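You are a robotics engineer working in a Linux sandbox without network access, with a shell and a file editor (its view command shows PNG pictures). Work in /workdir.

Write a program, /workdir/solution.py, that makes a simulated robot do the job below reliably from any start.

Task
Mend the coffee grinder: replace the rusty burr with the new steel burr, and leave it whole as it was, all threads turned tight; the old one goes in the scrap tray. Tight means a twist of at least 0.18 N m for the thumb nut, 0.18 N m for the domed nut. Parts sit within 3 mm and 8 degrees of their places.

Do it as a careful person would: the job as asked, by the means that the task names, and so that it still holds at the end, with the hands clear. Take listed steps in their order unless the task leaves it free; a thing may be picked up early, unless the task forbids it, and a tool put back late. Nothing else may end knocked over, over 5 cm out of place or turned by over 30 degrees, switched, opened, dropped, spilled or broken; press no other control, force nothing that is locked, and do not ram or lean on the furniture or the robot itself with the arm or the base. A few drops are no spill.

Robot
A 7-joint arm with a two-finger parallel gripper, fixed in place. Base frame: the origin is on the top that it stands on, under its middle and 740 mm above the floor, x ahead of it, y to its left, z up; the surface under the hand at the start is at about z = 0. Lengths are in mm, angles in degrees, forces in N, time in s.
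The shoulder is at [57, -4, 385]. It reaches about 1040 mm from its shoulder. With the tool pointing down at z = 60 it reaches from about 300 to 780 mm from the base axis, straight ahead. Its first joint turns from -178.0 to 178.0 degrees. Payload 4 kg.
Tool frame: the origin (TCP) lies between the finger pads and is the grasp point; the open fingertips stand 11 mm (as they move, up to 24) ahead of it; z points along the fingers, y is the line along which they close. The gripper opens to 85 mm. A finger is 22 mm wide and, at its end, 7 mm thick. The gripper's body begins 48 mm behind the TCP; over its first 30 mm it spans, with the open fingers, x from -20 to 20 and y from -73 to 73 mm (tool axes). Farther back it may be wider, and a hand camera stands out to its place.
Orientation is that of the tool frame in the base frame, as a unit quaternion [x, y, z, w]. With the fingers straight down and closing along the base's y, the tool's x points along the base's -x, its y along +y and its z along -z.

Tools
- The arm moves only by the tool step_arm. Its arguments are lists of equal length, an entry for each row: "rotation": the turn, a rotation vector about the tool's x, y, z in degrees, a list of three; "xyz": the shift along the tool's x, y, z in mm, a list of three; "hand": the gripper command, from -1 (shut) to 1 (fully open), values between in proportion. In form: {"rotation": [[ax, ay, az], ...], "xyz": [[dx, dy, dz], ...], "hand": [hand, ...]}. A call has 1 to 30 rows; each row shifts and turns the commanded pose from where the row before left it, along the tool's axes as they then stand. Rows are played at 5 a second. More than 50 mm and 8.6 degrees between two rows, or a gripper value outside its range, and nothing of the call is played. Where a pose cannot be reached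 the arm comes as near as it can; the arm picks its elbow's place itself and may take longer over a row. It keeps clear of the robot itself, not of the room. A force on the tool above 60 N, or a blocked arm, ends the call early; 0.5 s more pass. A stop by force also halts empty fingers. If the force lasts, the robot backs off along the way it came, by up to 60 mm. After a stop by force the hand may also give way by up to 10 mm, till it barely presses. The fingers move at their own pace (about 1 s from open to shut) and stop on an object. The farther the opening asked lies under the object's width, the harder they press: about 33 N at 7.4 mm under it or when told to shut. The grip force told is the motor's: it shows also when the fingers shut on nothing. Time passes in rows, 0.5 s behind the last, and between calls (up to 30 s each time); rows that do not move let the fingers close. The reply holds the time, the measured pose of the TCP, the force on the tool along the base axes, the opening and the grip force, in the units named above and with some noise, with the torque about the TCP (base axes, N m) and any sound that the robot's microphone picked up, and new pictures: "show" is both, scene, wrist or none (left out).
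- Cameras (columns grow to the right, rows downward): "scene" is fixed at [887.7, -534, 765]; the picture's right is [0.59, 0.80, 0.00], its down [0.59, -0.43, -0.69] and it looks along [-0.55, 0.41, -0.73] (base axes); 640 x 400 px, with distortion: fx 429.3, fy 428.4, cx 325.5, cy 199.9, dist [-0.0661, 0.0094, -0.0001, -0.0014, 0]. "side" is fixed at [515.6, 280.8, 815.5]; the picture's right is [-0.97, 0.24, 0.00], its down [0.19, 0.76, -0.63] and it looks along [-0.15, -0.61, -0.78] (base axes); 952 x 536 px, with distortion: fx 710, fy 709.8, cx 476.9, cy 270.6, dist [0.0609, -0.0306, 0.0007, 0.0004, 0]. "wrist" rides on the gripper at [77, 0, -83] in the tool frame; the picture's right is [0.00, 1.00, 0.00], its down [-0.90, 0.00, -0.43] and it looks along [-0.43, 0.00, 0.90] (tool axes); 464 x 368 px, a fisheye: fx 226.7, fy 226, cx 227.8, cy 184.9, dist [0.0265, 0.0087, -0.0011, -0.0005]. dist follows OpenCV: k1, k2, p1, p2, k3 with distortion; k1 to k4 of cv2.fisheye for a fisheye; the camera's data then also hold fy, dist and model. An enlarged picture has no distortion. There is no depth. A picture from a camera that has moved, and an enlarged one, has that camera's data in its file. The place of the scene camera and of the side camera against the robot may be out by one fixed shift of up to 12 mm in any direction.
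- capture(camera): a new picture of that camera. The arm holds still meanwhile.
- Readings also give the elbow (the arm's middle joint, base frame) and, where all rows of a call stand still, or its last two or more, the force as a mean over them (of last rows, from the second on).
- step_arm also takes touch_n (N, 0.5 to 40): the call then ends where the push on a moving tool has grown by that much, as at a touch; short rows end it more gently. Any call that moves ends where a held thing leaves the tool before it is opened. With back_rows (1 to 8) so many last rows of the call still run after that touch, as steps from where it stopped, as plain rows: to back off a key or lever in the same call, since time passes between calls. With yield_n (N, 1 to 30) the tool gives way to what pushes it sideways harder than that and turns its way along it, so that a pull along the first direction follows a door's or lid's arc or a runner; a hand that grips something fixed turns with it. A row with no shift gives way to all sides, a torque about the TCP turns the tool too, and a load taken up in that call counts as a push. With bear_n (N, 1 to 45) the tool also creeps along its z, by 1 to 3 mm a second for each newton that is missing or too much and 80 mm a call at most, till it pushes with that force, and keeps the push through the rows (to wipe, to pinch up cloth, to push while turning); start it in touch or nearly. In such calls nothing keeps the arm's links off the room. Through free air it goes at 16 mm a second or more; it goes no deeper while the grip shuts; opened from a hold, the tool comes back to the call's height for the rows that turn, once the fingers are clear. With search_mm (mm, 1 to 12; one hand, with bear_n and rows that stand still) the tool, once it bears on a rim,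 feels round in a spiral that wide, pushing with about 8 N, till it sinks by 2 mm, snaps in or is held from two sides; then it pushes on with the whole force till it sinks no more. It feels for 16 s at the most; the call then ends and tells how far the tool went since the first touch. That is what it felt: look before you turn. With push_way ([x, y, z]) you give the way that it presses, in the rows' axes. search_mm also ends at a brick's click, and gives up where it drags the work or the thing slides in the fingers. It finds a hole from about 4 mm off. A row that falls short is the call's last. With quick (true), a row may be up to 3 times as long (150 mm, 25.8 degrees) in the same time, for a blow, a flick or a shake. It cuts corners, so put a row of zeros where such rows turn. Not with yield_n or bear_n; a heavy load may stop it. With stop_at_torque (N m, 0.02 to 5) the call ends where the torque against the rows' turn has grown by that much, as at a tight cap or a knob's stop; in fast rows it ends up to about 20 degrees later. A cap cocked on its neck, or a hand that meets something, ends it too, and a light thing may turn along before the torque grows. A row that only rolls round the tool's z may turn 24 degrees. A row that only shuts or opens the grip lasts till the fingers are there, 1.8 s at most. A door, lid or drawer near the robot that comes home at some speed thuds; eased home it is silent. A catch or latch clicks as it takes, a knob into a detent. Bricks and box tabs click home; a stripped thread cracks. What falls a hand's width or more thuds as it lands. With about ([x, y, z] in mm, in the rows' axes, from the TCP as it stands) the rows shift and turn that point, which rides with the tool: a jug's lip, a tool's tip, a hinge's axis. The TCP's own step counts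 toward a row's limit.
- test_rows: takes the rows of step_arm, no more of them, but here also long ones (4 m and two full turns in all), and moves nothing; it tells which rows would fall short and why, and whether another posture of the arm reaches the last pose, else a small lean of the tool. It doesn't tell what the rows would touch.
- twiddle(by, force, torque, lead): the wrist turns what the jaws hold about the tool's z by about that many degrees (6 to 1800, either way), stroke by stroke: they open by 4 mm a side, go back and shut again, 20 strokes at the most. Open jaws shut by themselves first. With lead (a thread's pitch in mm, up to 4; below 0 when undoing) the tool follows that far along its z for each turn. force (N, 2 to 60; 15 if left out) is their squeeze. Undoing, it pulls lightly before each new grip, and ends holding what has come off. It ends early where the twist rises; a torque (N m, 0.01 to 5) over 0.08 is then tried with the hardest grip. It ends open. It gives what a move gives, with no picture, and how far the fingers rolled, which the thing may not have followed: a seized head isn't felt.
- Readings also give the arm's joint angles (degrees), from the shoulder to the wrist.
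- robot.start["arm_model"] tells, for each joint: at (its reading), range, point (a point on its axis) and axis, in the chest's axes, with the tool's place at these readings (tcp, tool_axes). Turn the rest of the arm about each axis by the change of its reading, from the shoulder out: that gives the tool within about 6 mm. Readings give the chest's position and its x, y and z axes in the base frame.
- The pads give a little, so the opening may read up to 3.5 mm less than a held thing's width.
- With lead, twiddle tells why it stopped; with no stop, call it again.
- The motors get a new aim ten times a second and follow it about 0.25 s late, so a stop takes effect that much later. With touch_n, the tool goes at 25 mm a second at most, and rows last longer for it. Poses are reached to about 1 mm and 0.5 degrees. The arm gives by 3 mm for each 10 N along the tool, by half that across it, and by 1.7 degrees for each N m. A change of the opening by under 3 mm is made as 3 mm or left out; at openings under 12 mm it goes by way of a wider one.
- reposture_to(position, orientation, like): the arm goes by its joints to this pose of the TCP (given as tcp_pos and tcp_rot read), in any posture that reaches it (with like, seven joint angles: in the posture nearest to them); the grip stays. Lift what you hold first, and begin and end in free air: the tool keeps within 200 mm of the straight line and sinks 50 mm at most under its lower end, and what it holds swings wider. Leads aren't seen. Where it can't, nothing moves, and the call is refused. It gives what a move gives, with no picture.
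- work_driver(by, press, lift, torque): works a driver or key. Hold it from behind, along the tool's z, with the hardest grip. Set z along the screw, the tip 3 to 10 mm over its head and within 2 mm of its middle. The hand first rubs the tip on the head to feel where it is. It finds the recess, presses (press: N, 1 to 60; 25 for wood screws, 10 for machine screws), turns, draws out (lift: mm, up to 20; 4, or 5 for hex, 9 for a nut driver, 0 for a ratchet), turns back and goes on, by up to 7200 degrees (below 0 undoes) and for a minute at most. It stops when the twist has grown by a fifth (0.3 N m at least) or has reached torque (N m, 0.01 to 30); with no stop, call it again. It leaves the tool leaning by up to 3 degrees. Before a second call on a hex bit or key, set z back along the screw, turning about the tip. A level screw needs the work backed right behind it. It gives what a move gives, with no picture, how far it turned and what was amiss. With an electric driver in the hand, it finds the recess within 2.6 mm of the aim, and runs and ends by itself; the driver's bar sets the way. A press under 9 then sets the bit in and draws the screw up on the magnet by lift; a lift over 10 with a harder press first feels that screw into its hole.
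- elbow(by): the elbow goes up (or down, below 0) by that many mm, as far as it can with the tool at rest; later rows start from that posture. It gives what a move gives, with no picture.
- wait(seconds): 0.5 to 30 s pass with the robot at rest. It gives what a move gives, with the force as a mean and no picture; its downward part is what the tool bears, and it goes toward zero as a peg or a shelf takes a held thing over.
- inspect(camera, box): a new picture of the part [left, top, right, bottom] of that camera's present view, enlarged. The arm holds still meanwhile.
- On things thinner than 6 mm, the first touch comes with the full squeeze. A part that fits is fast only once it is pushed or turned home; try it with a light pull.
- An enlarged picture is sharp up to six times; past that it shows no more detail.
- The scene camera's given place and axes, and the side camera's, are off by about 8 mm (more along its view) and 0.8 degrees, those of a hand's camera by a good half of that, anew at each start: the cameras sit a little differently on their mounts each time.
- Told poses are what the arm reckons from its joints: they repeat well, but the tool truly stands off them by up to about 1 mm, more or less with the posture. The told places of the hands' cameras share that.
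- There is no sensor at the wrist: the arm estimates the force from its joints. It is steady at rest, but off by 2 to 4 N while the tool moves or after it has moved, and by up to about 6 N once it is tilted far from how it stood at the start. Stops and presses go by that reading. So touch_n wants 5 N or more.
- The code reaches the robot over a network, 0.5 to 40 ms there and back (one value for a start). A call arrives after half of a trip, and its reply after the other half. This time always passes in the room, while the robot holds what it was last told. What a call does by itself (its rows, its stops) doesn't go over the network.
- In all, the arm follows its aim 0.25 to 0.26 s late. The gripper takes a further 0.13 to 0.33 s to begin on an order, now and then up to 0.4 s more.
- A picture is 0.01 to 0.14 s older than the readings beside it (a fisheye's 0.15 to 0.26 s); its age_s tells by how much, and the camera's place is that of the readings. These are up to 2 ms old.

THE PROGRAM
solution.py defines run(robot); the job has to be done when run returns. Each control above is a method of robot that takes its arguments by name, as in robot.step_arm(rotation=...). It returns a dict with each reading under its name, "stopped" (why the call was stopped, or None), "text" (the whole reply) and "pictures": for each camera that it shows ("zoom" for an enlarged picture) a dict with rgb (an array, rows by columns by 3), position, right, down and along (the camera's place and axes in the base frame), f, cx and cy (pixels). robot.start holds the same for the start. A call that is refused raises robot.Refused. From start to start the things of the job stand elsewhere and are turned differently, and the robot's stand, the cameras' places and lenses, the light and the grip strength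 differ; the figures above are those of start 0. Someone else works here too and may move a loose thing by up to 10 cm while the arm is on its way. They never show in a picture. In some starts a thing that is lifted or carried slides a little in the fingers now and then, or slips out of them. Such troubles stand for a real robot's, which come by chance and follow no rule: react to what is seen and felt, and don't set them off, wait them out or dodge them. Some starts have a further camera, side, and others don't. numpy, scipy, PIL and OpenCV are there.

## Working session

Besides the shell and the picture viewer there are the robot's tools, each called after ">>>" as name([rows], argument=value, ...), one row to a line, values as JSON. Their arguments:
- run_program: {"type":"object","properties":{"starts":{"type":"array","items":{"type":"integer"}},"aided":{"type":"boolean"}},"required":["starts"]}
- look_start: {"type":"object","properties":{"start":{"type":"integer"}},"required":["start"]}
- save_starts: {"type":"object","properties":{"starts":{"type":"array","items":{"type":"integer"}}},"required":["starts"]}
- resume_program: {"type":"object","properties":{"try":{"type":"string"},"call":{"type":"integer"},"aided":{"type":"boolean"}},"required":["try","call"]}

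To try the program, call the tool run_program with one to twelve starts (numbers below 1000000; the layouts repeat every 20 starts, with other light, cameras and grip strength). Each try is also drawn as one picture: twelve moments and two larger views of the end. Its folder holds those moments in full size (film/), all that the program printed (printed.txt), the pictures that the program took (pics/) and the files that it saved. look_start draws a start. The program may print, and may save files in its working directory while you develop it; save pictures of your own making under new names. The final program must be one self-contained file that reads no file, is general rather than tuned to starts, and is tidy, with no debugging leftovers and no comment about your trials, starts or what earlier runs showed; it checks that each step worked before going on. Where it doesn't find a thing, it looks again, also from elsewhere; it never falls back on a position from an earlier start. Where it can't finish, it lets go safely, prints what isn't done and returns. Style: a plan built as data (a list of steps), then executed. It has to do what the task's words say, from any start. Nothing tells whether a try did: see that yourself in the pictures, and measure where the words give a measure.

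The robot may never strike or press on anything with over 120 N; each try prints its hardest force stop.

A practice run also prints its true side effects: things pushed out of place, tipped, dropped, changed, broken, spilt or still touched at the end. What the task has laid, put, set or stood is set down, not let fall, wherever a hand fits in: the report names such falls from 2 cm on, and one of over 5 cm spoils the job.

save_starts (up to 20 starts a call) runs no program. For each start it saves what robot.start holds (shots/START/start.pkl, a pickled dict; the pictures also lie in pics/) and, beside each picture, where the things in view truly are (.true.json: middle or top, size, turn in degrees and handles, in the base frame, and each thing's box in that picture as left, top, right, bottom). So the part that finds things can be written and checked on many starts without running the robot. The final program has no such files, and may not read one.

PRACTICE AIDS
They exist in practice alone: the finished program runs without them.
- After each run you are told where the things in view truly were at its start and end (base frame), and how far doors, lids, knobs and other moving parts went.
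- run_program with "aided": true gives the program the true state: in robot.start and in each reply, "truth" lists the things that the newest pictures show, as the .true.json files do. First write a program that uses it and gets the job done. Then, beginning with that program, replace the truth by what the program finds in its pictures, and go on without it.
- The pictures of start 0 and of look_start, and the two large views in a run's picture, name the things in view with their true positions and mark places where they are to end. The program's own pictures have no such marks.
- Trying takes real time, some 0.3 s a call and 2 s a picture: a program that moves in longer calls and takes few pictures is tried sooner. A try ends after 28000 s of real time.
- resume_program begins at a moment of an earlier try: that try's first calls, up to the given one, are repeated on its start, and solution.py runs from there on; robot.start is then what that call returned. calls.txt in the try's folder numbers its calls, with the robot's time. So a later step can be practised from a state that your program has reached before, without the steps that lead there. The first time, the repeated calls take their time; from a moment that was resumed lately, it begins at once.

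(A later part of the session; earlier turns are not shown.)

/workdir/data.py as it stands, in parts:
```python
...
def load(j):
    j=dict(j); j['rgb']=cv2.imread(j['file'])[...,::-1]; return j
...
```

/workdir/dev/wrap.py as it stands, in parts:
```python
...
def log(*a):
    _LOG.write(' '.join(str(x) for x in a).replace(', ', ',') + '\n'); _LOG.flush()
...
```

```bash
cd /workdir && cat > lg.sh <<'E'
#!/bin/bash
# lg.sh run start 'from' 'to' [width]
sed -n "/$3/,/$4/p" runs/$1_start$2/log.txt | grep -v "rest<shoot" | sed -E 's/"?stopped in row ([0-9]+): the force on the tool changed.*/TOUCH \1/; s/<g / /; s/ v=1//; s/ tilt=0.0//; s/ q=[-0-9.]+,[-0-9.]+ ?/ /' | cut -c1-${5:-215}
E
chmod +x lg.sh; ./lg.sh 012 0 "== put_on new" "== put_on first" | head -120
```

```text
== put_on new burr call 438
439 t=633.5 go<rise<travel n=4  p=[649.8,-173.7,204.8] h=-23.5 l=[0.3,0.4] F=[0.3,0.5,0.1] T=0.05 o=37.6 
440 t=637.6 go<travel<pick n=18  p=[357.7,-215.7,204.6] h=-165.2 l=[-0.1,-0.4] F=[1.0,0.9,1.2] T=0.0 o=37.6 
441 t=639.7 travel<pick<put_on elbow {'by': 200} p=[358.0,-215.8,204.7] h=-165.2 l=[0.1,0.1] F=[0.5,0.7,-0.4] T=-0.01 o=37.6 ['out of reach,approached as far as the arm can: row 1']
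442 t=640.6 grip<pick<put_on n=2  p=[357.9,-215.7,204.5] h=-165.2 l=[0.2,0.1] F=[0.4,0.7,-0.4] T=0.0 o=37.6 
   fit#122 see<pick<put_on burr q=0.96 x=[0.16,-0.21,0.26] at=[358.34,-216.65,7.76] yaw=0.0 
   fit#123 see<pick<put_on burr q=0.96 x=[-0.01,-0.0,0.05] at=[358.32,-216.66,7.81] yaw=0.0 
445 t=642.9 go<pick<put_on n=3  p=[358.6,-217.2,102.3] h=-165.1 l=[-0.0,0.1] F=[0.9,0.8,1.7] T=-0.07 o=37.6 
   fit#124 see<pick<put_on burr q=0.99 x=[0.17,0.12,0.64] at=[358.49,-216.54,8.46] yaw=0.0 
   fit#125 see<pick<put_on burr v=2 q=0.95 x=[-0.37,-0.12,0.64] at=[358.12,-216.66,9.09] yaw=0.0 
448 t=644.8 go<pick<put_on n=1  p=[358.2,-216.6,89.9] h=-165.1 l=[-0.0,0.0] F=[1.2,1.1,-0.9] T=0.08 o=37.6 
449 t=646.7 reach_down<pick<put_on n=7 {'touch_n': 9} p=[358.1,-216.6,59.1] h=-165.1 l=[-0.0,0.0] F=[0.6,-0.3,0.8] T=0.02 o=37.6 
   fit#126 see<pick<put_on burr q=0.98 x=[0.76,0.19,-0.52] at=[358.88,-216.47,8.57] yaw=0.0 
   fit#127 see<pick<put_on burr v=3 q=0.82 x=[-0.87,-0.24,0.89] at=[358.01,-216.71,9.47] yaw=0.0 
452 t=649.4 grip<close_on<pick n=2  p=[358.2,-216.6,59.3] h=-165.1 l=[-0.0,0.0] F=[0.8,-0.4,1.2] T=0.02 o=21.6 
453 t=650.3 go<pick<put_on n=2  p=[357.8,-216.1,79.1] h=-164.9 l=[-0.0,0.0] F=[2.1,2.2,-1.3] T=0.01 o=21.6 
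454 t=652.2 go<rise<travel n=7  p=[357.7,-216.1,232.1] h=-165.1 l=[-0.0,0.0] F=[0.4,0.8,-2.1] T=-0.1 o=21.6 
455 t=656.3 go<travel<slide_on n=18  p=[477.6,-197.1,231.7] h=-25.3 l=[-0.2,0.2] F=[0.9,0.0,-1.0] T=0.03 o=21.6 
   fit#128 see_grinder<locate_grinder<slide_on grinder q=0.99 x=[-0.01,-0.17,0.22,0.03] at=[477.65,-197.2,-0.28] yaw=0.5 
458 t=658.1 go<slide_on<put_on n=1  p=[477.3,-197.3,224.4] h=-25.4 l=[-0.1,0.2] F=[-0.5,0.1,-0.9] T=0.03 o=21.6 
   fit#129 see_held<slide_on<put_on burr q=0.95 x=[-0.62,0.24,-0.81,-0.12] at=[477.09,-197.18,174.06] yaw=-25.4 tilt=0.3 hold=[-0.41,-0.24,50.64]
   fit#130 see_grinder<slide_on<put_on grinder q=0.99 x=[0.34,0.26,-0.16,0.03] at=[477.99,-196.94,-0.44] yaw=0.5 
462 t=660.0 go<slide_on<put_on n=1  p=[478.8,-198.0,218.3] h=-25.0 l=[0.2,-0.2] F=[0.2,1.5,-1.5] T=-0.01 o=21.6 
   fit#131 see_held<slide_on<put_on burr q=0.95 x=[-0.28,0.03,-0.21,0.05] at=[478.33,-196.98,167.46] yaw=-25.0 tilt=0.3 hold=[-0.69,-0.28,50.84]
   fit#132 see_grinder<slide_on<put_on grinder q=0.99 x=[-0.19,-0.01,-0.08,-0.02] at=[477.8,-196.95,-0.52] yaw=0.5 
466 t=661.9 go<slide_on<put_on n=1  p=[478.0,-197.1,214.3] h=-25.0 l=[0.3,-0.1] F=[1.0,1.6,-0.1] T=0.04 o=21.6 
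467 t=662.6 go<settle<slide_on n=1  p=[478.3,-197.0,214.1] h=-25.4 l=[-0.1,0.2] F=[0.5,0.3,-0.2] T=-0.02 o=21.6 
468 t=663.4 go<settle<slide_on n=1  p=[479.1,-197.6,214.5] h=-25.4 l=[-0.1,0.2] F=[0.4,-0.2,0.0] T=-0.06 o=21.6 
469 t=664.1 go<settle<slide_on n=1  p=[479.1,-197.6,214.6] h=-25.4 l=[-0.1,0.2] F=[0.4,-0.1,0.1] T=-0.06 o=21.6 
470 t=664.8 go<settle<slide_on n=1  p=[478.1,-197.5,215.1] h=-25.0 l=[-0.0,-0.1] F=[0.0,0.6,-0.1] T=0.04 o=21.6 
471 t=671.3 slide_on<put_on n=30 {'touch_n': 6} p=[478.3,-197.3,139.0] h=-25.0 l=[-0.0,-0.1] F=[1.5,1.1,-1.2] T=-0.01 o=21.6 
472 t=673.9 slide_on<put_on n=10 {'touch_n': 6} p=[478.5,-197.4,119.2] h=-25.0 l=[-0.0,-0.1] F=[0.5,1.3,1.6] T=0.1 o=21.6 [TOUCH 10
   fit#133 see_held<slide_on<put_on burr q=0.90 x=[-0.14,-0.29,0.09,0.33] at=[477.84,-197.18,68.44] yaw=-25.0 tilt=0.1 hold=[-0.83,0.01,50.75]
475 t=676.5 grip<let_go<slide_on n=2  p=[478.6,-197.5,119.2] h=-25.0 l=[-0.0,-0.1] F=[1.1,1.0,1.3] T=0.1 o=37.9 
== put_on bridge call 475
476 t=677.9 go<rise<travel n=4  p=[477.6,-197.6,204.2] h=-25.0 l=[-0.0,-0.1] F=[1.3,1.5,2.0] T=-0.02 o=37.9 
477 t=680.2 go<travel<pick n=9  p=[288.1,-158.4,203.6] h=-89.4 l=[0.1,-0.2] F=[0.5,0.4,0.2] T=-0.01 o=37.9 
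478 t=681.1 grip<pick<put_on n=2  p=[288.1,-158.4,203.6] h=-89.4 l=[0.1,-0.2] F=[0.9,0.6,0.5] T=-0.01 o=37.9 
   fit#134 see<pick<put_on bridge q=0.71 x=[0.09,0.0,-0.29,-0.05] at=[288.05,-158.38,7.9] yaw=-89.3 
   fit#135 see<pick<put_on bridge q=0.71 x=[-0.02,0.0,-0.05,0.0] at=[288.06,-158.36,7.85] yaw=-89.3 
481 t=683.4 go<pick<put_on n=3  p=[287.9,-158.1,78.1] h=-89.4 l=[0.2,0.0] F=[1.7,-0.2,0.5] T=0.06 o=37.9 
   fit#136 see<pick<put_on bridge q=0.90 x=[0.15,0.14,0.39,0.07] at=[288.2,-158.5,8.25] yaw=-89.3 
   fit#137 see<pick<put_on bridge v=2 q=0.81 x=[-0.02,-0.06,-0.04,-0.03] at=[288.14,-158.48,8.21] yaw=-89.3 
484 t=685.2 go<pick<put_on n=1  p=[287.8,-158.4,53.3] h=-89.2 l=[-0.2,0.2] F=[0.5,0.2,-2.3] T=0.06 o=37.9 
485 t=686.5 reach_down<pick<put_on n=4 {'touch_n': 9} p=[288.2,-159.0,33.9] h=-89.4 l=[-0.2,0.1] F=[1.4,-0.3,-0.6] T=0.13 o=37.9 
   fit#138 see<pick<put_on bridge q=0.85 x=[-0.29,-0.1,0.21,-0.03] at=[288.03,-158.19,8.42] yaw=-89.3 
   fit#139 see<pick<put_on bridge v=3 q=0.80 x=[0.24,0.06,-0.08,0.0] at=[288.1,-158.43,8.34] yaw=-89.3 
488 t=688.5 go<settle<pick n=1  p=[287.5,-158.2,34.2] h=-89.2 l=[0.1,-0.2] F=[2.4,-1.1,0.0] T=0.09 o=37.9 
489 t=689.2 go<settle<pick n=1  p=[288.2,-158.5,34.3] h=-89.2 l=[0.1,-0.2] F=[1.7,-0.9,0.5] T=0.07 o=37.9 
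490 t=690.9 grip<close_on<pick n=2  p=[288.1,-158.7,34.3] h=-89.4 l=[-0.1,0.1] F=[1.7,-0.3,-0.2] T=0.03 o=22.1 
491 t=692.0 go<pick<put_on n=3  p=[288.9,-158.0,55.0] h=-89.2 l=[-0.1,-0.1] F=[0.7,0.6,-2.8] T=-0.04 o=22.1 
492 t=693.9 go<rise<travel n=7  p=[288.7,-158.8,208.2] h=-89.4 l=[-0.1,-0.1] F=[0.2,1.4,-0.6] T=0.0 o=22.1 
493 t=696.8 go<travel<slide_on n=12  p=[477.6,-197.2,207.0] h=0.1 l=[-0.0,-0.0] F=[1.2,0.3,-3.5] T=0.01 o=22.1 
   fit#140 see_grinder<locate_grinder<slide_on grinder q=1.00 x=[0.29,-0.25,-0.1,0.46] at=[478.09,-197.19,-0.62] yaw=1.0 
496 t=698.6 go<slide_on<put_on n=1  p=[478.4,-196.8,199.7] h=1.0 l=[0.0,-0.1] F=[-1.3,0.4,-1.0] T=0.06 o=22.1 
   fit#141 see_held<slide_on<put_on bridge q=0.82 x=[-0.26,0.17,0.49,-0.04,0.05] at=[478.19,-196.79,174.53] yaw=1.1 tilt=0.1 hold=[-0.56,-0.17,25.47]
   fit#142 see_grinder<slide_on<put_on grinder q=1.00 x=[-0.22,0.37,0.14,-0.45] at=[477.87,-196.82,-0.47] yaw=0.5 
500 t=700.5 go<slide_on<put_on n=1  p=[478.5,-197.2,192.7] h=0.6 l=[0.3,0.3] F=[-0.3,0.4,-1.0] T=0.06 o=22.1 
   fit#143 see_held<slide_on<put_on bridge q=0.84 x=[-0.17,0.12,0.01,-0.1,-0.06] at=[477.61,-196.82,167.64] yaw=0.6 tilt=0.4 hold=[-0.73,-0.29,25.46]
   fit#144 see_grinder<slide_on<put_on grinder q=1.00 x=[-0.28,-0.04,0.17,-0.01] at=[477.58,-196.86,-0.31] yaw=0.5 
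504 t=702.4 go<slide_on<put_on n=1  p=[478.1,-197.9,189.8] h=0.5 l=[-0.1,-0.1] F=[-0.2,1.0,-0.2] T=0.06 o=22.1 
505 t=703.1 go<settle<slide_on n=1  p=[478.7,-197.2,189.0] h=0.5 l=[-0.1,-0.1] F=[-0.2,1.1,-0.8] T=0.07 o=22.1 
506 t=703.8 go<settle<slide_on n=1  p=[478.1,-196.6,189.5] h=0.5 l=[0.3,0.2] F=[0.1,0.8,-1.2] T=0.07 o=22.1 
507 t=704.7 go<settle<slide_on n=1  p=[477.9,-197.4,189.0] h=0.5 l=[0.0,-0.1] F=[0.6,1.0,-2.4] T=-0.01 o=22.1 
508 t=705.4 go<settle<slide_on n=1  p=[478.0,-197.3,189.0] h=0.5 l=[0.0,-0.1] F=[0.7,1.0,-2.4] T=0.01 o=22.1 
509 t=706.1 go<settle<slide_on n=1  p=[478.4,-197.5,189.5] h=0.5 l=[-0.2,0.6] F=[-0.3,0.2,-2.1] T=-0.09 o=22.1 
510 t=711.5 slide_on<put_on n=23 {'touch_n': 6} p=[478.5,-197.2,138.0] h=0.5 l=[-0.1,0.1] F=[-1.4,1.8,-1.9] T=-0.02 o=22.1 [TOUCH 23
   fit#145 see_held<slide_on<put_on bridge q=0.67 x=[0.3,-0.07,0.02,0.01,0.19] at=[478.22,-197.13,112.76] yaw=0.6 tilt=0.1 hold=[-0.43,-0.22,25.44]
513 t=713.9 grip<let_go<slide_on n=2  p=[478.7,-197.3,138.2] h=0.5 l=[-0.1,0.1] F=[-0.5,1.9,0.3] T=0.01 o=37.6 
== put_on first thumb nut call 513
```

```bash
cd /workdir && ./lg.sh 012 0 "== put_on first" "XXX" 330 | sed -n '14,130p' | grep -v "go<settle"
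```

```text
528 t=729.4 grip<close_on<pick n=2  p=[459.9,-315.4,35.1] h=-91.1 l=[-1.7,0.9] F=[1.4,0.5,0.4] T=0.01 o=25.6 
529 t=730.5 go<pick<put_on n=3  p=[460.0,-315.4,55.5] h=-91.1 l=[-1.8,0.8] F=[1.3,1.6,-0.4] T=-0.03 o=25.6 
530 t=732.4 go<rise<travel n=7  p=[459.8,-315.7,209.1] h=-91.0 l=[-1.8,0.7] F=[1.2,1.4,-1.2] T=-0.03 o=25.6 
531 t=734.7 go<travel<slide_on n=9  p=[539.5,-196.0,208.2] h=-22.4 l=[-0.0,-0.1] F=[1.7,0.4,1.0] T=0.0 o=25.6 
   fit#152 see_grinder<locate_grinder<slide_on grinder q=0.95 x=[0.13,-0.31,-0.04,-0.0] at=[477.71,-197.17,-0.35] yaw=0.5 
534 t=736.9 go<slide_on<put_on n=3  p=[539.7,-196.8,176.2] h=-22.4 l=[-0.0,-0.1] F=[1.0,-1.6,0.3] T=0.05 o=25.6 
   fit#153 see_held<slide_on<put_on thumb_nut q=0.78 x=[0.06,0.07,-0.35] at=[540.15,-196.91,150.16] yaw=-22.4 hold=[0.19,-0.07,26.44]
   fit#154 see_grinder<slide_on<put_on grinder q=0.99 x=[0.09,-0.06,-0.36,0.0] at=[477.8,-197.23,-0.71] yaw=0.5 
538 t=738.8 go<slide_on<put_on n=1  p=[539.9,-196.9,170.2] h=-21.9 l=[-0.0,-0.1] F=[0.7,-1.5,-0.2] T=-0.02 o=25.6 
   fit#155 see_held<slide_on<put_on thumb_nut q=0.78 x=[-0.04,-0.09,0.76] at=[539.98,-196.98,144.32] yaw=-21.9 hold=[0.15,0.02,25.68]
   fit#156 see_grinder<slide_on<put_on grinder q=0.98 x=[-0.37,0.03,0.15,0.02] at=[477.44,-197.2,-0.55] yaw=0.5 
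542 t=740.7 go<slide_on<put_on n=1  p=[539.5,-196.5,165.3] h=-21.9 l=[-0.0,-0.1] F=[0.5,-0.3,-0.4] T=0.05 o=25.6 
543 t=743.1 slide_on<put_on n=9 {'touch_n': 6} p=[539.8,-196.1,157.1] h=-22.1 l=[-0.5,-0.0] F=[1.1,0.0,1.6] T=0.04 o=25.6 [TOUCH 9
   fit#157 see_held<slide_on<put_on thumb_nut q=0.63 x=[-0.08,0.07,-0.11] at=[539.86,-196.27,131.32] yaw=-22.3 tilt=0.2 hold=[0.07,-0.06,25.78]
546 t=745.7 grip<let_go<slide_on n=2  p=[539.2,-197.3,157.2] h=-22.3 l=[0.2,-0.2] F=[1.5,1.5,1.1] T=-0.16 o=38.4 
547 t=746.6 grip<round_nut<screw_tight n=2  p=[539.2,-197.3,157.1] h=-22.3 l=[0.3,-0.2] F=[1.5,1.5,1.1] T=-0.16 o=38.4 
548 t=749.4 roll<round_nut<screw_tight n=7  p=[539.8,-196.8,156.8] h=127.5 l=[0.2,-0.1] F=[1.9,1.5,0.7] T=-0.05 o=38.4 
   fit#158 see_grinder<round_nut<screw_tight grinder q=0.90 x=[0.13,-0.27,0.28,0.08] at=[477.57,-197.48,-0.28] yaw=0.6 
   fit#159 see_mounted<round_nut<screw_tight thumb_nut q=0.74 x=[0.04,0.03,-0.41] at=[539.61,-196.79,131.19] yaw=0.6 
554 t=753.3 grip<screw_tight<put_on n=2  p=[539.8,-196.8,157.2] h=127.8 l=[-0.1,0.1] F=[0.3,1.3,0.5] T=-0.07 o=25.9 
555 t=764.0 roll<screw_tight<put_on n=13 {'bear_n': 6.0,'stop_at_torque': 0.35} p=[539.6,-197.2,156.3] h=-172.3 l=[-0.1,-0.1] F=[-0.1,2.4,6.9] T=0.12 o=25.9 
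556 t=765.9 grip<round_nut<screw_tight n=2  p=[539.7,-197.2,156.5] h=-172.3 l=[-0.1,-0.1] F=[0.0,-0.1,-0.9] T=-0.03 o=37.6 
557 t=770.9 roll<round_nut<screw_tight n=13  p=[539.6,-197.0,153.0] h=128.0 l=[-0.2,0.1] F=[0.8,-0.2,1.6] T=0.09 o=37.6 
   fit#160 see_grinder<round_nut<screw_tight grinder q=0.89 x=[0.67,0.94,0.26,0.96] at=[478.24,-196.53,-0.02] yaw=1.6 
   fit#161 see_mounted<round_nut<screw_tight thumb_nut q=0.76 x=[0.03,-0.01,-0.85] at=[540.25,-194.84,130.59] yaw=1.6 
565 t=776.4 grip<screw_tight<put_on n=2  p=[540.6,-194.5,156.6] h=127.9 l=[-0.2,0.1] F=[2.3,0.4,-0.5] T=-0.03 o=25.6 
566 t=785.9 roll<screw_tight<put_on n=13 {'bear_n': 6.0,'stop_at_torque': 0.35} p=[540.3,-194.7,155.6] h=-172.3 l=[0.1,0.0] F=[0.6,2.8,5.0] T=0.1 o=25.6 
567 t=787.6 grip<round_nut<screw_tight n=2  p=[540.3,-194.9,153.7] h=-172.3 l=[0.1,0.0] F=[0.5,1.1,0.8] T=0.02 o=38.4 
568 t=792.8 roll<round_nut<screw_tight n=13  p=[540.6,-195.5,153.1] h=128.0 l=[-0.1,0.2] F=[1.2,0.3,-1.8] T=0.0 o=38.4 
   fit#162 see_grinder<round_nut<screw_tight grinder q=0.92 x=[0.19,0.12,-0.17,0.02] at=[478.42,-196.4,-0.19] yaw=1.6 
   fit#163 see_mounted<round_nut<screw_tight thumb_nut q=0.70 x=[-0.07,-0.07,-0.98] at=[540.33,-194.76,129.44] yaw=1.6 
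573 t=796.1 grip<screw_tight<put_on n=2  p=[540.3,-194.2,155.0] h=127.7 l=[-0.0,-0.0] F=[1.4,0.1,-1.4] T=-0.1 o=24.8 
574 t=804.5 roll<screw_tight<put_on n=13 {'bear_n': 6.0,'stop_at_torque': 0.35} p=[540.3,-195.0,154.1] h=-172.1 l=[-0.1,0.2] F=[-2.4,0.7,8.2] T=0.02 o=24.8 
575 t=806.2 grip<round_nut<screw_tight n=2  p=[540.3,-195.0,154.1] h=-172.1 l=[-0.1,0.1] F=[0.7,1.4,2.2] T=0.01 o=37.9 
576 t=811.2 roll<round_nut<screw_tight n=13  p=[539.8,-194.4,151.0] h=128.0 l=[0.2,0.1] F=[0.4,-0.3,0.6] T=-0.09 o=37.9 
   fit#164 see_grinder<round_nut<screw_tight grinder q=0.90 x=[0.19,-0.07,-0.03,-0.02] at=[478.61,-196.47,-0.23] yaw=1.6 
   fit#165 see_mounted<round_nut<screw_tight thumb_nut q=0.77 x=[0.03,-0.05,-1.0] at=[540.63,-194.81,128.4] yaw=1.6 
585 t=817.4 grip<screw_tight<put_on n=2  p=[540.4,-194.2,154.3] h=127.8 l=[-0.1,-0.1] F=[1.6,4.0,2.2] T=0.03 o=25.6 
586 t=825.8 roll<screw_tight<put_on n=13 {'bear_n': 6.0,'stop_at_torque': 0.35} p=[540.0,-195.2,152.6] h=-172.1 l=[-0.1,0.2] F=[-1.8,3.0,5.9] T=0.0 o=25.6 
587 t=827.5 grip<round_nut<screw_tight n=2  p=[540.0,-195.1,152.6] h=-172.1 l=[-0.2,0.2] F=[-0.2,1.3,0.7] T=-0.08 o=37.6 
588 t=832.7 roll<round_nut<screw_tight n=13  p=[539.6,-195.0,149.6] h=127.9 l=[-0.1,-0.2] F=[-0.5,-0.4,0.2] T=0.0 o=37.6 
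   fit#166 see_grinder<round_nut<screw_tight grinder q=0.92 x=[-0.23,0.01,-0.02,-0.01] at=[478.38,-196.46,-0.24] yaw=1.6 
   fit#167 see_mounted<round_nut<screw_tight thumb_nut q=0.71 x=[-0.04,-0.08,-0.77] at=[540.32,-194.85,127.61] yaw=1.6 
594 t=836.6 grip<screw_tight<put_on n=2  p=[540.6,-195.1,154.2] h=127.9 l=[-0.0,0.3] F=[-0.3,-0.5,0.4] T=0.0 o=25.6 
595 t=844.9 roll<screw_tight<put_on n=13 {'bear_n': 6.0,'stop_at_torque': 0.35} p=[540.6,-195.2,153.2] h=-172.2 l=[0.1,0.2] F=[0.2,2.0,4.2] T=0.06 o=25.9 
596 t=846.2 grip<round_nut<screw_tight n=2  p=[540.6,-195.1,151.2] h=-172.2 l=[0.1,0.2] F=[2.1,-0.1,-0.8] T=0.09 o=38.4 
597 t=851.2 roll<round_nut<screw_tight n=13  p=[539.7,-194.9,150.3] h=128.3 l=[-0.3,0.1] F=[1.0,-0.5,-0.8] T=0.04 o=38.4 
   fit#168 see_grinder<round_nut<screw_tight grinder q=0.90 x=[0.33,-0.19,0.01,-0.04] at=[478.72,-196.65,-0.24] yaw=1.5 
   fit#169 see_mounted<round_nut<screw_tight thumb_nut q=0.74 x=[0.05,-0.03,-0.82] at=[540.75,-195.02,126.8] yaw=1.5 
604 t=856.0 grip<screw_tight<put_on n=2  p=[540.8,-194.7,152.4] h=127.6 l=[0.1,-0.2] F=[2.3,2.4,0.0] T=-0.03 o=24.8 
605 t=864.4 roll<screw_tight<put_on n=13 {'bear_n': 6.0,'stop_at_torque': 0.35} p=[540.5,-195.2,151.2] h=-172.5 l=[0.1,0.1] F=[-0.4,1.8,5.3] T=-0.03 o=24.8 
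606 t=866.1 grip<round_nut<screw_tight n=2  p=[540.5,-195.2,151.3] h=-172.5 l=[0.1,0.1] F=[1.5,0.7,0.1] T=-0.05 o=37.9 
607 t=871.1 roll<round_nut<screw_tight n=13  p=[541.7,-195.6,148.6] h=128.2 l=[0.1,-0.1] F=[0.5,0.3,-0.4] T=-0.06 o=37.9 
   fit#170 see_grinder<round_nut<screw_tight grinder q=0.90 x=[-0.3,0.11,0.17,0.03] at=[478.42,-196.54,-0.06] yaw=1.6 
   fit#171 see_mounted<round_nut<screw_tight thumb_nut q=0.68 x=[0.0,-0.03,-0.74] at=[540.4,-194.89,126.24] yaw=1.6 
613 t=875.2 grip<screw_tight<put_on n=2  p=[540.4,-194.6,152.3] h=127.9 l=[0.1,-0.1] F=[3.1,1.7,0.0] T=0.0 o=25.6 
614 t=881.7 roll<screw_tight<put_on n=30 {'bear_n': 15.0,'stop_at_torque': 0.35} p=[540.6,-194.9,148.8] h=-21.8 l=[-0.2,-0.2] F=[-3.3,1.2,14.2] T=0.04 o=24.8 
615 t=891.0 roll<screw_tight<put_on n=30 {'bear_n': 15.0,'stop_at_torque': 0.35} p=[541.1,-195.2,148.4] h=-172.0 l=[-0.2,0.2] F=[-1.5,1.4,14.6] T=0.08 o=24.4 
616 t=892.7 grip<round_nut<screw_tight n=2  p=[541.1,-195.2,148.3] h=-172.0 l=[-0.1,0.2] F=[1.5,-0.2,0.7] T=0.05 o=37.6 
617 t=897.8 roll<round_nut<screw_tight n=13  p=[540.1,-192.5,141.6] h=128.2 l=[-0.0,0.3] F=[-0.8,4.4,3.5] T=-0.1 o=37.6 
   fit#172 see_grinder<round_nut<screw_tight grinder q=0.15 x=[2.12,-1.22,-0.1,-1.17] at=[480.57,-197.71,-0.16] yaw=0.4 
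!! Trouble('the grinder has moved') round_nut < screw_tight < put_on < g
620 t=899.7 grip<recover n=2  p=[540.3,-192.6,141.6] h=128.3 l=[-0.0,0.3] F=[-0.3,4.4,4.2] T=-0.1 o=37.6 
621 t=901.0 go<rise<recover n=3  p=[539.4,-194.4,203.1] h=127.9 l=[-0.2,0.1] F=[0.5,0.4,-0.5] T=0.02 o=37.6 
== put_on first thumb nut call 621
622 t=901.7 go<travel<reach_mounted n=1  p=[539.8,-196.3,202.8] h=127.9 l=[0.2,-0.1] F=[-0.1,0.5,-0.2] T=-0.07 o=37.6 
623 t=904.2 travel<reach_mounted<screw_tight elbow {'by': 200} p=[540.2,-195.8,203.5] h=127.9 l=[0.2,-0.1] F=[0.1,0.7,-0.2] T=-0.08 o=37.6 ['out of reach,approached as far as the arm can: row 1']
624 t=905.1 grip<reach_mounted<screw_tight n=2  p=[540.2,-195.9,203.4] h=127.9 l=[0.2,-0.1] F=[0.1,0.8,-0.3] T=-0.07 o=37.6 
   fit#173 see_grinder<locate_grinder<reach_mounted grinder q=0.17 x=[1.19,-2.34,-0.1,-0.67] at=[479.68,-198.85,-0.16] yaw=0.9 
627 t=910.7 go<travel<look_down_on n=20  p=[442.6,-179.8,290.0] h=-25.3 l=[-0.2,-0.3] F=[-0.7,1.3,1.3] T=-0.03 o=37.6 
   fit#174 see_grinder<scan_grinder<find grinder q=0.99 x=[-1.71,-0.17,-0.49,2.03] at=[492.76,-216.12,-0.56] yaw=-18.0 
   fit#175 see_grinder<scan_grinder<find grinder q=1.00 x=[-0.02,0.01,-0.04,0.0] at=[492.75,-216.11,-0.6] yaw=-18.0 
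632 t=917.1 go<travel<reach_mounted n=19  p=[552.2,-234.9,203.4] h=124.8 l=[0.1,0.1] F=[-0.6,1.4,0.6] T=-0.05 o=37.6 
633 t=918.0 grip<reach_mounted<screw_tight n=2  p=[552.3,-235.0,204.1] h=124.6 l=[-0.1,0.1] F=[-0.7,1.2,1.1] T=-0.05 o=37.6 
   fit#176 see_grinder<locate_grinder<reach_mounted grinder q=1.00 x=[-0.44,-0.18,0.05,0.11] at=[492.27,-216.15,-0.54] yaw=-17.9 
636 t=919.8 go<reach_mounted<screw_tight n=1  p=[550.6,-235.2,184.3] h=124.6 l=[-0.1,0.1] F=[-0.4,1.0,2.2] T=0.06 o=37.6 
   fit#177 see_grinder<reach_mounted<screw_tight grinder q=1.00 x=[0.15,-0.0,0.29,0.01] at=[492.42,-216.2,-0.26] yaw=-17.9 
639 t=922.7 reach_down<reach_mounted<screw_tight n=7 {'touch_n': 9} p=[551.1,-234.7,151.4] h=124.6 l=[-0.1,0.1] F=[1.6,1.7,0.4] T=0.05 o=37.6 
640 t=923.6 grip<round_nut<screw_tight n=2  p=[551.4,-234.8,151.9] h=124.6 l=[-0.1,0.1] F=[1.5,1.8,0.3] T=0.04 o=37.6 
   fit#178 see_grinder<round_nut<screw_tight grinder q=0.99 x=[0.02,-0.37,-0.12,0.06] at=[492.32,-216.56,-0.38] yaw=-17.8 
   fit#179 see_mounted<round_nut<screw_tight thumb_nut q=0.66 x=[0.01,0.03,-0.81] at=[551.37,-235.48,125.11] yaw=-17.8 
647 t=928.6 grip<screw_tight<put_on n=2  p=[551.7,-235.5,151.3] h=124.7 l=[0.3,-0.2] F=[2.5,1.4,-1.3] T=0.05 o=25.6 
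648 t=930.2 roll<screw_tight<put_on n=30 {'bear_n': 15.0,'stop_at_torque': 0.35} p=[551.7,-235.4,151.4] h=109.0 l=[0.2,-0.1] F=[1.1,1.3,1.0] T=-0.21 o=25.6 ['stopped in row 4: the torque grew by the amount asked; the commanded pose is now the measured one']
649 t=931.2 rest<twist_released<screw_tight wait {'seconds': 0.5} p=[551.7,-235.4,151.4] h=109.1 l=[0.2,-0.1] F=[0.7,0.9,1.1] T=-0.13 o=25.6 
650 t=932.7 grip<twist_released<screw_tight n=2  p=[551.7,-235.4,151.3] h=109.1 l=[0.2,-0.1] F=[1.2,0.7,-0.4] T=0.08 o=38.4 
651 t=933.7 rest<twist_released<screw_tight wait {'seconds': 0.5} p=[551.7,-235.4,151.3] h=109.1 l=[0.2,-0.1] F=[1.2,0.7,-0.3] T=0.09 o=38.4 
652 t=934.6 grip<round_nut<screw_tight n=2  p=[551.7,-235.4,151.3] h=109.1 l=[0.2,-0.1] F=[1.1,0.7,-0.4] T=0.09 o=38.4 
653 t=935.3 roll<round_nut<screw_tight n=1  p=[552.2,-235.1,151.0] h=124.8 l=[0.1,-0.1] F=[2.1,0.2,-0.4] T=0.0 o=38.4 
   fit#180 see_grinder<round_nut<screw_tight grinder q=0.99 x=[0.01,0.13,0.32,-0.01] at=[492.37,-216.44,-0.06] yaw=-17.8 
   fit#181 see_mounted<round_nut<screw_tight thumb_nut q=0.72 x=[0.11,0.05,-0.52] at=[551.52,-235.38,124.91] yaw=-17.8 
659 t=939.2 grip<screw_tight<put_on n=2  p=[551.4,-235.1,151.1] h=124.1 l=[0.1,-0.1] F=[0.5,0.7,0.0] T=0.0 o=25.2 
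```

```bash
cd /workdir && for s in 0 1 5; do echo == $s; grep -E -B1 -A3 "torque grew|roll<screw_tight.*15.0" runs/012_start$s/log.txt | grep -E "screw_tight|twist_rel" | grep -v "fit#" | sed -E "s/<screw_tight//; s/<put_on//; s/\{'bear_n': 15.0,'stop_at_torque': 0.35\}//; s/wait \{'seconds': 0.5\}//; s/: the torque grew.*//; s/l=\S+ //; s/ q=\S+//" | cut -c1-170 | head -42; done
```

```text
== 0
613 t=875.2 grip n=2  p=[540.4,-194.6,152.3] h=127.9 F=[3.1,1.7,0.0] T=0.0 o=25.6 
614 t=881.7 roll n=30  p=[540.6,-194.9,148.8] h=-21.8 F=[-3.3,1.2,14.2] T=0.04 o=24.8 
615 t=891.0 roll n=30  p=[541.1,-195.2,148.4] h=-172.0 F=[-1.5,1.4,14.6] T=0.08 o=24.4 
616 t=892.7 grip<round_nut n=2  p=[541.1,-195.2,148.3] h=-172.0 F=[1.5,-0.2,0.7] T=0.05 o=37.6 
617 t=897.8 roll<round_nut n=13  p=[540.1,-192.5,141.6] h=128.2 F=[-0.8,4.4,3.5] T=-0.1 o=37.6 
647 t=928.6 grip n=2  p=[551.7,-235.5,151.3] h=124.7 F=[2.5,1.4,-1.3] T=0.05 o=25.6 
648 t=930.2 roll n=30  p=[551.7,-235.4,151.4] h=109.0 F=[1.1,1.3,1.0] T=-0.21 o=25.6 ['stopped in row 4
649 t=931.2 rest<twist_released  p=[551.7,-235.4,151.4] h=109.1 F=[0.7,0.9,1.1] T=-0.13 o=25.6 
650 t=932.7 grip<twist_released n=2  p=[551.7,-235.4,151.3] h=109.1 F=[1.2,0.7,-0.4] T=0.08 o=38.4 
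651 t=933.7 rest<twist_released  p=[551.7,-235.4,151.3] h=109.1 F=[1.2,0.7,-0.3] T=0.09 o=38.4 
659 t=939.2 grip n=2  p=[551.4,-235.1,151.1] h=124.1 F=[0.5,0.7,0.0] T=0.0 o=25.2 
660 t=940.3 roll n=30  p=[551.6,-235.3,149.9] h=116.7 F=[-0.3,0.4,0.7] T=-0.08 o=24.8 ['stopped in row 3
661 t=941.3 rest<twist_released  p=[551.6,-235.3,149.9] h=116.7 F=[-0.4,0.8,0.7] T=0.04 o=24.8 
662 t=942.8 grip<twist_released n=2  p=[551.6,-235.3,149.9] h=116.7 F=[-0.1,0.2,0.3] T=-0.04 o=37.9 
663 t=943.8 rest<twist_released  p=[551.6,-235.3,149.9] h=116.7 F=[-0.1,0.3,0.3] T=-0.04 o=37.9 
670 t=948.8 grip n=2  p=[551.5,-235.1,151.7] h=124.6 F=[-0.5,-0.7,1.4] T=0.04 o=25.2 
671 t=949.9 roll n=30  p=[552.3,-236.6,151.8] h=117.2 F=[0.6,2.2,1.8] T=-0.28 o=24.8 ['stopped in row 3
672 t=950.9 rest<twist_released  p=[552.3,-236.6,151.8] h=117.4 F=[0.9,2.1,0.9] T=-0.08 o=24.8 
673 t=952.2 grip<twist_released n=2  p=[552.3,-236.6,151.7] h=117.4 F=[0.9,1.9,0.8] T=0.02 o=37.9 
674 t=953.2 rest<twist_released  p=[552.3,-236.6,151.8] h=117.4 F=[0.8,2.0,0.9] T=0.01 o=37.9 
681 t=958.0 grip n=2  p=[551.6,-235.0,151.6] h=124.5 F=[1.0,0.5,1.3] T=0.05 o=25.6 
682 t=959.3 roll n=30  p=[552.1,-236.4,151.6] h=113.9 F=[2.6,1.5,1.2] T=-0.16 o=24.8 ['stopped in row 4
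683 t=960.3 rest<twist_released  p=[552.1,-236.4,151.6] h=114.1 F=[2.2,1.1,1.6] T=-0.07 o=24.8 
684 t=961.6 grip<twist_released n=2  p=[552.1,-236.4,151.5] h=114.6 F=[2.2,0.6,0.6] T=0.01 o=37.9 
685 t=962.6 rest<twist_released  p=[552.1,-236.4,151.6] h=114.6 F=[2.1,0.6,0.6] T=0.0 o=37.9 
692 t=967.6 grip n=2  p=[552.0,-235.4,151.3] h=124.2 F=[0.6,0.0,2.1] T=-0.16 o=25.6 
693 t=968.9 roll n=30  p=[552.4,-236.8,151.7] h=113.6 F=[1.2,0.6,0.4] T=-0.14 o=24.8 ['stopped in row 3
694 t=969.9 rest<twist_released  p=[552.4,-236.8,151.7] h=113.8 F=[1.2,0.4,1.0] T=-0.13 o=24.8 
695 t=971.2 grip<twist_released n=2  p=[552.3,-236.8,151.6] h=114.2 F=[0.6,0.1,0.6] T=0.02 o=37.9 
696 t=972.2 rest<twist_released  p=[552.4,-236.9,151.7] h=114.2 F=[0.6,0.1,0.6] T=0.02 o=37.9 
703 t=977.2 grip n=2  p=[552.0,-235.4,150.3] h=124.3 F=[1.1,0.3,1.3] T=0.01 o=25.6 
704 t=978.5 roll n=30  p=[552.1,-236.3,148.7] h=112.0 F=[1.0,2.3,1.1] T=-0.08 o=24.8 ['stopped in row 4
705 t=979.5 rest<twist_released  p=[552.1,-236.3,148.7] h=112.0 F=[0.4,2.6,1.1] T=-0.02 o=24.8 
706 t=980.8 grip<twist_released n=2  p=[552.3,-236.8,148.8] h=112.0 F=[1.5,1.4,0.8] T=-0.04 o=37.9 
707 t=981.8 rest<twist_released  p=[552.3,-236.8,148.8] h=112.0 F=[1.5,1.4,0.8] T=-0.03 o=37.9 
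714 t=986.8 grip n=2  p=[551.8,-235.9,151.2] h=124.2 F=[2.4,1.0,0.0] T=-0.11 o=25.6 
715 t=988.1 roll n=30  p=[552.5,-237.4,151.4] h=113.5 F=[0.7,2.1,0.9] T=-0.17 o=24.8 ['stopped in row 3
716 t=989.1 rest<twist_released  p=[552.5,-237.4,151.4] h=113.7 F=[0.2,1.3,1.7] T=-0.11 o=24.8 
717 t=990.4 grip<twist_released n=2  p=[552.5,-237.4,151.3] h=114.2 F=[-0.1,1.3,0.8] T=-0.01 o=37.9 
718 t=991.4 rest<twist_released  p=[552.5,-237.4,151.4] h=114.2 F=[-0.1,1.3,0.8] T=0.0 o=37.9 
725 t=996.4 grip n=2  p=[551.4,-235.1,150.7] h=124.6 F=[-1.9,0.7,2.0] T=0.07 o=25.6 
726 t=998.8 roll n=30  p=[552.2,-237.7,148.6] h=98.8 F=[0.0,0.3,1.0] T=-0.04 o=25.6 ['stopped in row 6
== 1
537 t=764.1 grip n=2  p=[638.4,-9.7,157.6] h=148.8 F=[-1.6,2.3,-0.8] T=-0.2 o=25.6 
538 t=767.5 roll n=13 {'bear_n': 6.0,'stop_at_torque': 0.35} p=[638.2,-9.8,157.3] h=68.9 F=[-0.7,2.2,0.0] T=0.05 o=25.6 ['stopped in row 4
539 t=768.5 rest<twist_released  p=[638.2,-9.8,157.3] h=69.0 F=[-1.0,1.8,-0.2] T=0.07 o=25.6 
540 t=769.8 grip<twist_released n=2  p=[638.2,-9.9,157.2] h=69.0 F=[-1.9,1.1,-1.0] T=-0.02 o=38.4 
541 t=770.8 rest<twist_released  p=[638.2,-9.8,157.2] h=69.0 F=[-1.9,1.2,-1.0] T=-0.01 o=38.4 
603 t=899.8 grip n=2  p=[639.4,-10.3,152.3] h=149.1 F=[-0.4,-0.3,0.2] T=-0.27 o=25.6 
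604 t=909.9 roll n=30  p=[639.0,-10.1,151.7] h=-0.9 F=[-8.4,-0.6,12.6] T=-0.06 o=25.6 
605 t=918.2 roll n=30  p=[640.0,-9.8,151.3] h=-147.2 F=[0.6,-0.2,-0.8] T=-0.15 o=25.6 ['stopped in row 30
606 t=919.2 rest<twist_released  p=[640.0,-9.8,151.3] h=-147.0 F=[0.2,-0.5,-0.1] T=-0.05 o=25.6 
607 t=920.6 grip<twist_released n=2  p=[639.9,-9.3,150.8] h=-146.6 F=[0.4,-0.8,-0.9] T=-0.11 o=38.4 
608 t=921.6 rest<twist_released  p=[639.7,-9.2,150.8] h=-146.6 F=[0.5,-0.7,-0.8] T=-0.1 o=38.4 
615 t=931.0 grip n=2  p=[639.8,-10.1,152.1] h=148.8 F=[0.0,0.6,-1.6] T=0.03 o=26.0 
616 t=932.5 roll n=30  p=[640.9,-11.8,152.3] h=130.5 F=[-0.9,0.5,-0.6] T=-0.16 o=24.8 ['stopped in row 5
617 t=933.5 rest<twist_released  p=[640.9,-11.8,152.3] h=130.6 F=[-1.3,-0.1,-0.8] T=-0.03 o=24.8 
618 t=934.9 grip<twist_released n=2  p=[640.9,-11.8,152.2] h=130.6 F=[-1.1,-0.3,-1.1] T=0.02 o=38.0 
619 t=935.9 rest<twist_released  p=[640.9,-11.8,152.3] h=130.6 F=[-1.1,-0.3,-1.1] T=0.03 o=38.0 
626 t=941.0 grip n=2  p=[639.4,-9.9,150.8] h=149.1 F=[-1.6,1.6,-1.7] T=-0.08 o=26.0 
627 t=942.8 roll n=30  p=[640.6,-11.3,148.1] h=132.5 F=[-1.8,0.9,0.3] T=-0.06 o=24.8 ['stopped in row 5
628 t=943.8 rest<twist_released  p=[640.6,-11.3,148.0] h=132.7 F=[-1.5,-0.3,1.2] T=-0.01 o=24.8 
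629 t=945.1 grip<twist_released n=2  p=[640.7,-11.3,147.6] h=132.7 F=[-0.5,-0.2,-0.2] T=0.03 o=38.0 
630 t=946.1 rest<twist_released  p=[640.7,-11.3,147.6] h=132.7 F=[-0.5,-0.2,-0.2] T=0.03 o=38.0 
637 t=951.2 grip n=2  p=[639.8,-9.9,151.4] h=149.0 F=[0.3,1.4,0.2] T=0.02 o=26.0 
638 t=953.3 roll n=30  p=[640.5,-11.6,148.8] h=126.7 F=[-2.3,1.7,-1.9] T=0.08 o=24.8 ['stopped in row 6
639 t=954.3 rest<twist_released  p=[640.5,-11.6,148.8] h=126.8 F=[-2.6,0.5,-1.4] T=0.06 o=24.8 
640 t=955.8 grip<twist_released n=2  p=[640.5,-11.7,148.8] h=126.8 F=[-1.9,0.9,-2.3] T=0.22 o=37.6 
641 t=956.8 rest<twist_released  p=[640.5,-11.7,148.8] h=126.8 F=[-2.0,0.9,-2.3] T=0.22 o=37.6 
648 t=962.0 grip n=2  p=[639.5,-10.0,151.0] h=148.9 F=[0.8,3.7,-0.7] T=0.06 o=26.0 
649 t=964.0 roll n=30  p=[639.9,-10.6,148.2] h=128.0 F=[-2.9,0.9,1.1] T=-0.04 o=24.8 ['stopped in row 6
650 t=965.0 rest<twist_released  p=[639.9,-10.6,148.2] h=128.2 F=[-3.2,0.2,1.3] T=0.04 o=24.8 
651 t=966.5 grip<twist_released n=2  p=[640.0,-11.0,147.8] h=128.2 F=[-1.1,-0.5,0.7] T=0.12 o=37.6 
652 t=967.5 rest<twist_released  p=[640.0,-11.0,147.8] h=128.3 F=[-1.1,-0.4,0.7] T=0.12 o=37.6 
659 t=972.9 grip n=2  p=[640.0,-10.4,152.0] h=149.1 F=[-2.2,-0.4,-0.7] T=-0.17 o=26.0 
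660 t=975.0 roll n=30  p=[642.0,-13.1,152.1] h=127.4 F=[-0.4,0.8,-1.3] T=-0.19 o=24.8 ['stopped in row 5
661 t=976.0 rest<twist_released  p=[642.0,-13.0,152.1] h=127.6 F=[-0.2,1.1,-1.6] T=-0.11 o=24.8 
662 t=977.3 grip<twist_released n=2  p=[641.9,-13.0,152.0] h=127.5 F=[-0.2,0.8,-1.6] T=0.08 o=38.0 
663 t=978.4 rest<twist_released  p=[642.0,-13.1,152.1] h=127.5 F=[-0.2,1.0,-1.7] T=0.08 o=38.0 
673 t=986.0 grip n=2  p=[639.9,-10.2,151.4] h=149.1 F=[0.1,1.1,-0.5] T=0.01 o=26.0 
674 t=986.9 roll n=30  p=[640.5,-10.4,151.3] h=146.8 F=[0.8,0.6,-1.0] T=-0.02 o=26.0 ['stopped in row 2
675 t=987.9 rest<twist_released  p=[640.5,-10.4,151.3] h=146.9 F=[0.2,-0.6,-1.0] T=0.05 o=26.0 
676 t=989.2 grip<twist_released n=2  p=[639.8,-9.7,151.4] h=147.1 F=[-2.5,-0.2,-2.2] T=0.07 o=38.0 
677 t=990.2 rest<twist_released  p=[639.9,-9.8,151.5] h=147.1 F=[-2.5,-0.3,-2.2] T=0.08 o=38.0 
683 t=994.5 grip n=2  p=[638.8,-10.7,151.3] h=149.0 F=[-1.2,0.4,-1.3] T=0.03 o=26.0 
== 5
674 t=962.4 grip n=2  p=[445.4,540.3,152.9] h=-155.9 F=[1.6,0.9,-0.2] T=-0.09 o=24.7 
675 t=970.5 roll n=30  p=[445.8,540.5,152.4] h=54.1 F=[-2.2,-1.7,16.1] T=0.04 o=24.7 
676 t=977.0 roll n=30  p=[445.7,540.2,151.9] h=-96.0 F=[-2.1,-4.1,15.4] T=0.05 o=24.7 
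677 t=978.9 grip<round_nut n=2  p=[445.8,540.5,151.8] h=-96.2 F=[2.7,0.6,0.2] T=0.0 o=37.9 
678 t=984.4 roll<round_nut n=13  p=[445.2,539.7,141.5] h=-155.4 F=[-0.5,-0.5,0.4] T=-0.05 o=38.4 
706 t=1014.5 grip n=2  p=[485.5,550.7,149.9] h=-157.7 F=[-1.6,0.8,-2.7] T=0.08 o=25.7 
707 t=1016.3 roll n=30  p=[489.0,551.0,149.0] h=175.8 F=[-0.9,-1.3,-1.7] T=-0.19 o=24.7 ['stopped in row 7
708 t=1017.4 rest<twist_released  p=[489.0,551.0,149.0] h=176.0 F=[0.7,-1.5,-1.7] T=-0.1 o=24.7 
709 t=1019.6 grip<twist_released n=2  p=[487.8,551.4,147.9] h=176.0 F=[1.6,-1.4,0.0] T=-0.01 o=37.7 
710 t=1020.6 rest<twist_released  p=[487.9,551.4,148.1] h=176.0 F=[1.7,-1.5,-0.1] T=-0.01 o=37.7 
717 t=1025.8 grip n=2  p=[486.2,550.8,150.8] h=-157.6 F=[-1.0,-0.7,-0.7] T=0.0 o=25.7 
718 t=1026.9 roll n=30  p=[486.8,551.1,149.9] h=-164.1 F=[-0.9,-1.5,0.6] T=-0.27 o=25.7 ['stopped in row 3
719 t=1027.9 rest<twist_released  p=[486.8,551.1,149.9] h=-163.9 F=[-0.9,-1.6,0.5] T=-0.14 o=25.7 
720 t=1029.2 grip<twist_released n=2  p=[486.9,551.2,149.9] h=-163.6 F=[-1.1,-1.0,0.4] T=-0.07 o=37.7 
721 t=1030.2 rest<twist_released  p=[486.9,551.2,149.9] h=-163.6 F=[-1.1,-1.1,0.3] T=-0.08 o=37.7 
728 t=1035.3 grip n=2  p=[486.3,550.9,152.5] h=-157.7 F=[-0.2,0.0,-0.7] T=0.0 o=25.7 
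729 t=1038.8 roll n=30  p=[490.7,550.1,152.7] h=165.6 F=[0.8,-0.2,1.4] T=-0.35 o=24.7 ['stopped in row 9
730 t=1039.8 rest<twist_released  p=[490.7,550.2,152.8] h=165.9 F=[1.3,0.1,0.7] T=-0.31 o=24.7 
731 t=1041.1 grip<twist_released n=2  p=[490.8,550.2,152.8] h=166.1 F=[1.7,-1.7,0.4] T=-0.13 o=37.9 
732 t=1042.1 rest<twist_released  p=[490.8,550.2,152.8] h=166.1 F=[1.7,-1.7,0.5] T=-0.14 o=37.9 
741 t=1049.2 grip n=2  p=[486.6,550.8,151.9] h=-157.9 F=[-0.9,2.1,1.8] T=-0.07 o=24.7 
742 t=1050.0 roll n=30  p=[487.0,550.9,152.1] h=-159.8 F=[-0.7,0.7,0.9] T=-0.32 o=24.7 ['stopped in row 2
743 t=1051.1 rest<twist_released  p=[487.0,550.9,152.1] h=-159.6 F=[-0.2,-0.1,0.9] T=-0.35 o=24.7 
744 t=1052.4 grip<twist_released n=2  p=[486.9,550.9,151.9] h=-159.6 F=[0.0,-0.7,-0.3] T=-0.1 o=37.9 
745 t=1053.4 rest<twist_released  p=[487.0,550.9,152.1] h=-159.6 F=[0.0,-0.7,-0.2] T=-0.08 o=37.9 
750 t=1057.0 grip n=2  p=[487.0,550.9,152.1] h=-159.6 F=[0.0,-0.8,0.3] T=-0.07 o=24.7 
751 t=1057.8 roll n=30  p=[487.1,551.1,152.5] h=-161.0 F=[-0.3,-0.5,0.5] T=-0.23 o=24.7 ['stopped in row 2
752 t=1058.9 rest<twist_released  p=[487.0,551.1,152.6] h=-160.8 F=[0.1,-0.4,0.7] T=-0.19 o=24.7 
753 t=1060.2 grip<twist_released n=2  p=[486.7,551.1,152.2] h=-160.3 F=[-0.3,0.4,0.3] T=0.06 o=37.9 
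754 t=1061.2 rest<twist_released  p=[486.8,551.2,152.4] h=-160.3 F=[-0.3,0.4,0.4] T=0.05 o=37.9 
760 t=1065.7 grip n=2  p=[486.4,551.1,151.5] h=-157.9 F=[-0.7,2.3,-0.4] T=-0.11 o=24.7 
761 t=1066.6 roll n=30  p=[486.4,551.1,150.6] h=-160.2 F=[1.0,-2.7,1.2] T=-0.2 o=24.7 ['stopped in row 2
762 t=1067.6 rest<twist_released  p=[486.4,551.1,150.6] h=-159.9 F=[1.2,-2.8,1.2] T=0.03 o=24.7 
763 t=1069.0 grip<twist_released n=2  p=[486.4,551.2,150.7] h=-159.9 F=[1.7,-3.1,1.2] T=0.08 o=37.9 
764 t=1070.0 rest<twist_released  p=[486.4,551.1,150.6] h=-159.9 F=[1.7,-3.1,1.2] T=0.08 o=37.9 
773 t=1076.4 grip n=2  p=[486.5,550.6,151.7] h=-157.7 F=[-0.6,-1.2,0.7] T=0.11 o=24.7 
774 t=1077.5 roll n=30  p=[487.5,551.2,152.3] h=-163.8 F=[-0.3,0.8,0.7] T=-0.04 o=24.7 ['stopped in row 3
775 t=1078.5 rest<twist_released  p=[487.4,551.2,152.3] h=-163.7 F=[0.3,0.5,0.7] T=0.0 o=24.7 
776 t=1079.8 grip<twist_released n=2  p=[487.2,551.2,151.9] h=-163.7 F=[-0.1,-0.4,0.5] T=-0.08 o=37.9 
777 t=1080.8 rest<twist_released  p=[487.2,551.3,152.1] h=-163.7 F=[-0.1,-0.3,0.4] T=-0.08 o=37.9 
785 t=1086.8 grip n=2  p=[487.4,551.2,152.2] h=-157.9 F=[1.4,3.5,0.8] T=-0.17 o=25.2 
786 t=1087.7 roll n=30  p=[487.5,551.2,152.4] h=-161.2 F=[0.4,-0.6,0.3] T=-0.28 o=24.7 ['stopped in row 3
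```

```bash
cd /workdir && head -12 runs/012_start0/calls.txt | cut -c1-160; wc -l runs/012_start0/calls.txt; sed -n '608,616p' runs/012_start0/calls.txt | cut -c1-200; cat runs/012_start0/pics/000_wrist.json; python3 -c "
import pickle; s=pickle.load(open('shots/0/start.pkl','rb')); print(s['arm_model']['point'][0], s['chest position'], s['pictures']['wrist'].keys())"
```

```text
1 0.9 s step_arm
2 1.9 s wait
3 2.0 s inspect
4 6.6 s step_arm
5 7.6 s wait
6 7.6 s capture
7 7.7 s capture
8 8.7 s inspect
9 8.7 s inspect
10 9.9 s step_arm
11 10.9 s wait
12 10.9 s inspect
1360 runs/012_start0/calls.txt
608 872.1 s wait
609 872.1 s inspect
610 872.1 s inspect
611 872.9 s step_arm
612 873.6 s step_arm
613 875.2 s step_arm
614 881.7 s step_arm
615 891.0 s step_arm
616 892.7 s step_arm
{"position": [328.9, -361.7, 499.6], "right": [0.0006, 1.0, 0.001], "down": [0.9029, -0.001, 0.4298], "along": [0.4298, 0.0007, -0.9029], "f": 226.7, "cx": 227.8, "cy": 184.9, "fy": 226.0, "dist": [0.0265, 0.0087, -0.0011, -0.0005], "model": "fisheye", "age_s": 0.205}[60.0, 0.0, -128.3] [0.0, -0.2, 385.0] dict_keys(['position', 'right', 'down', 'along', 'f', 'cx', 'cy', 'fy', 'dist', 'model', 'age_s', 'rgb'])
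```

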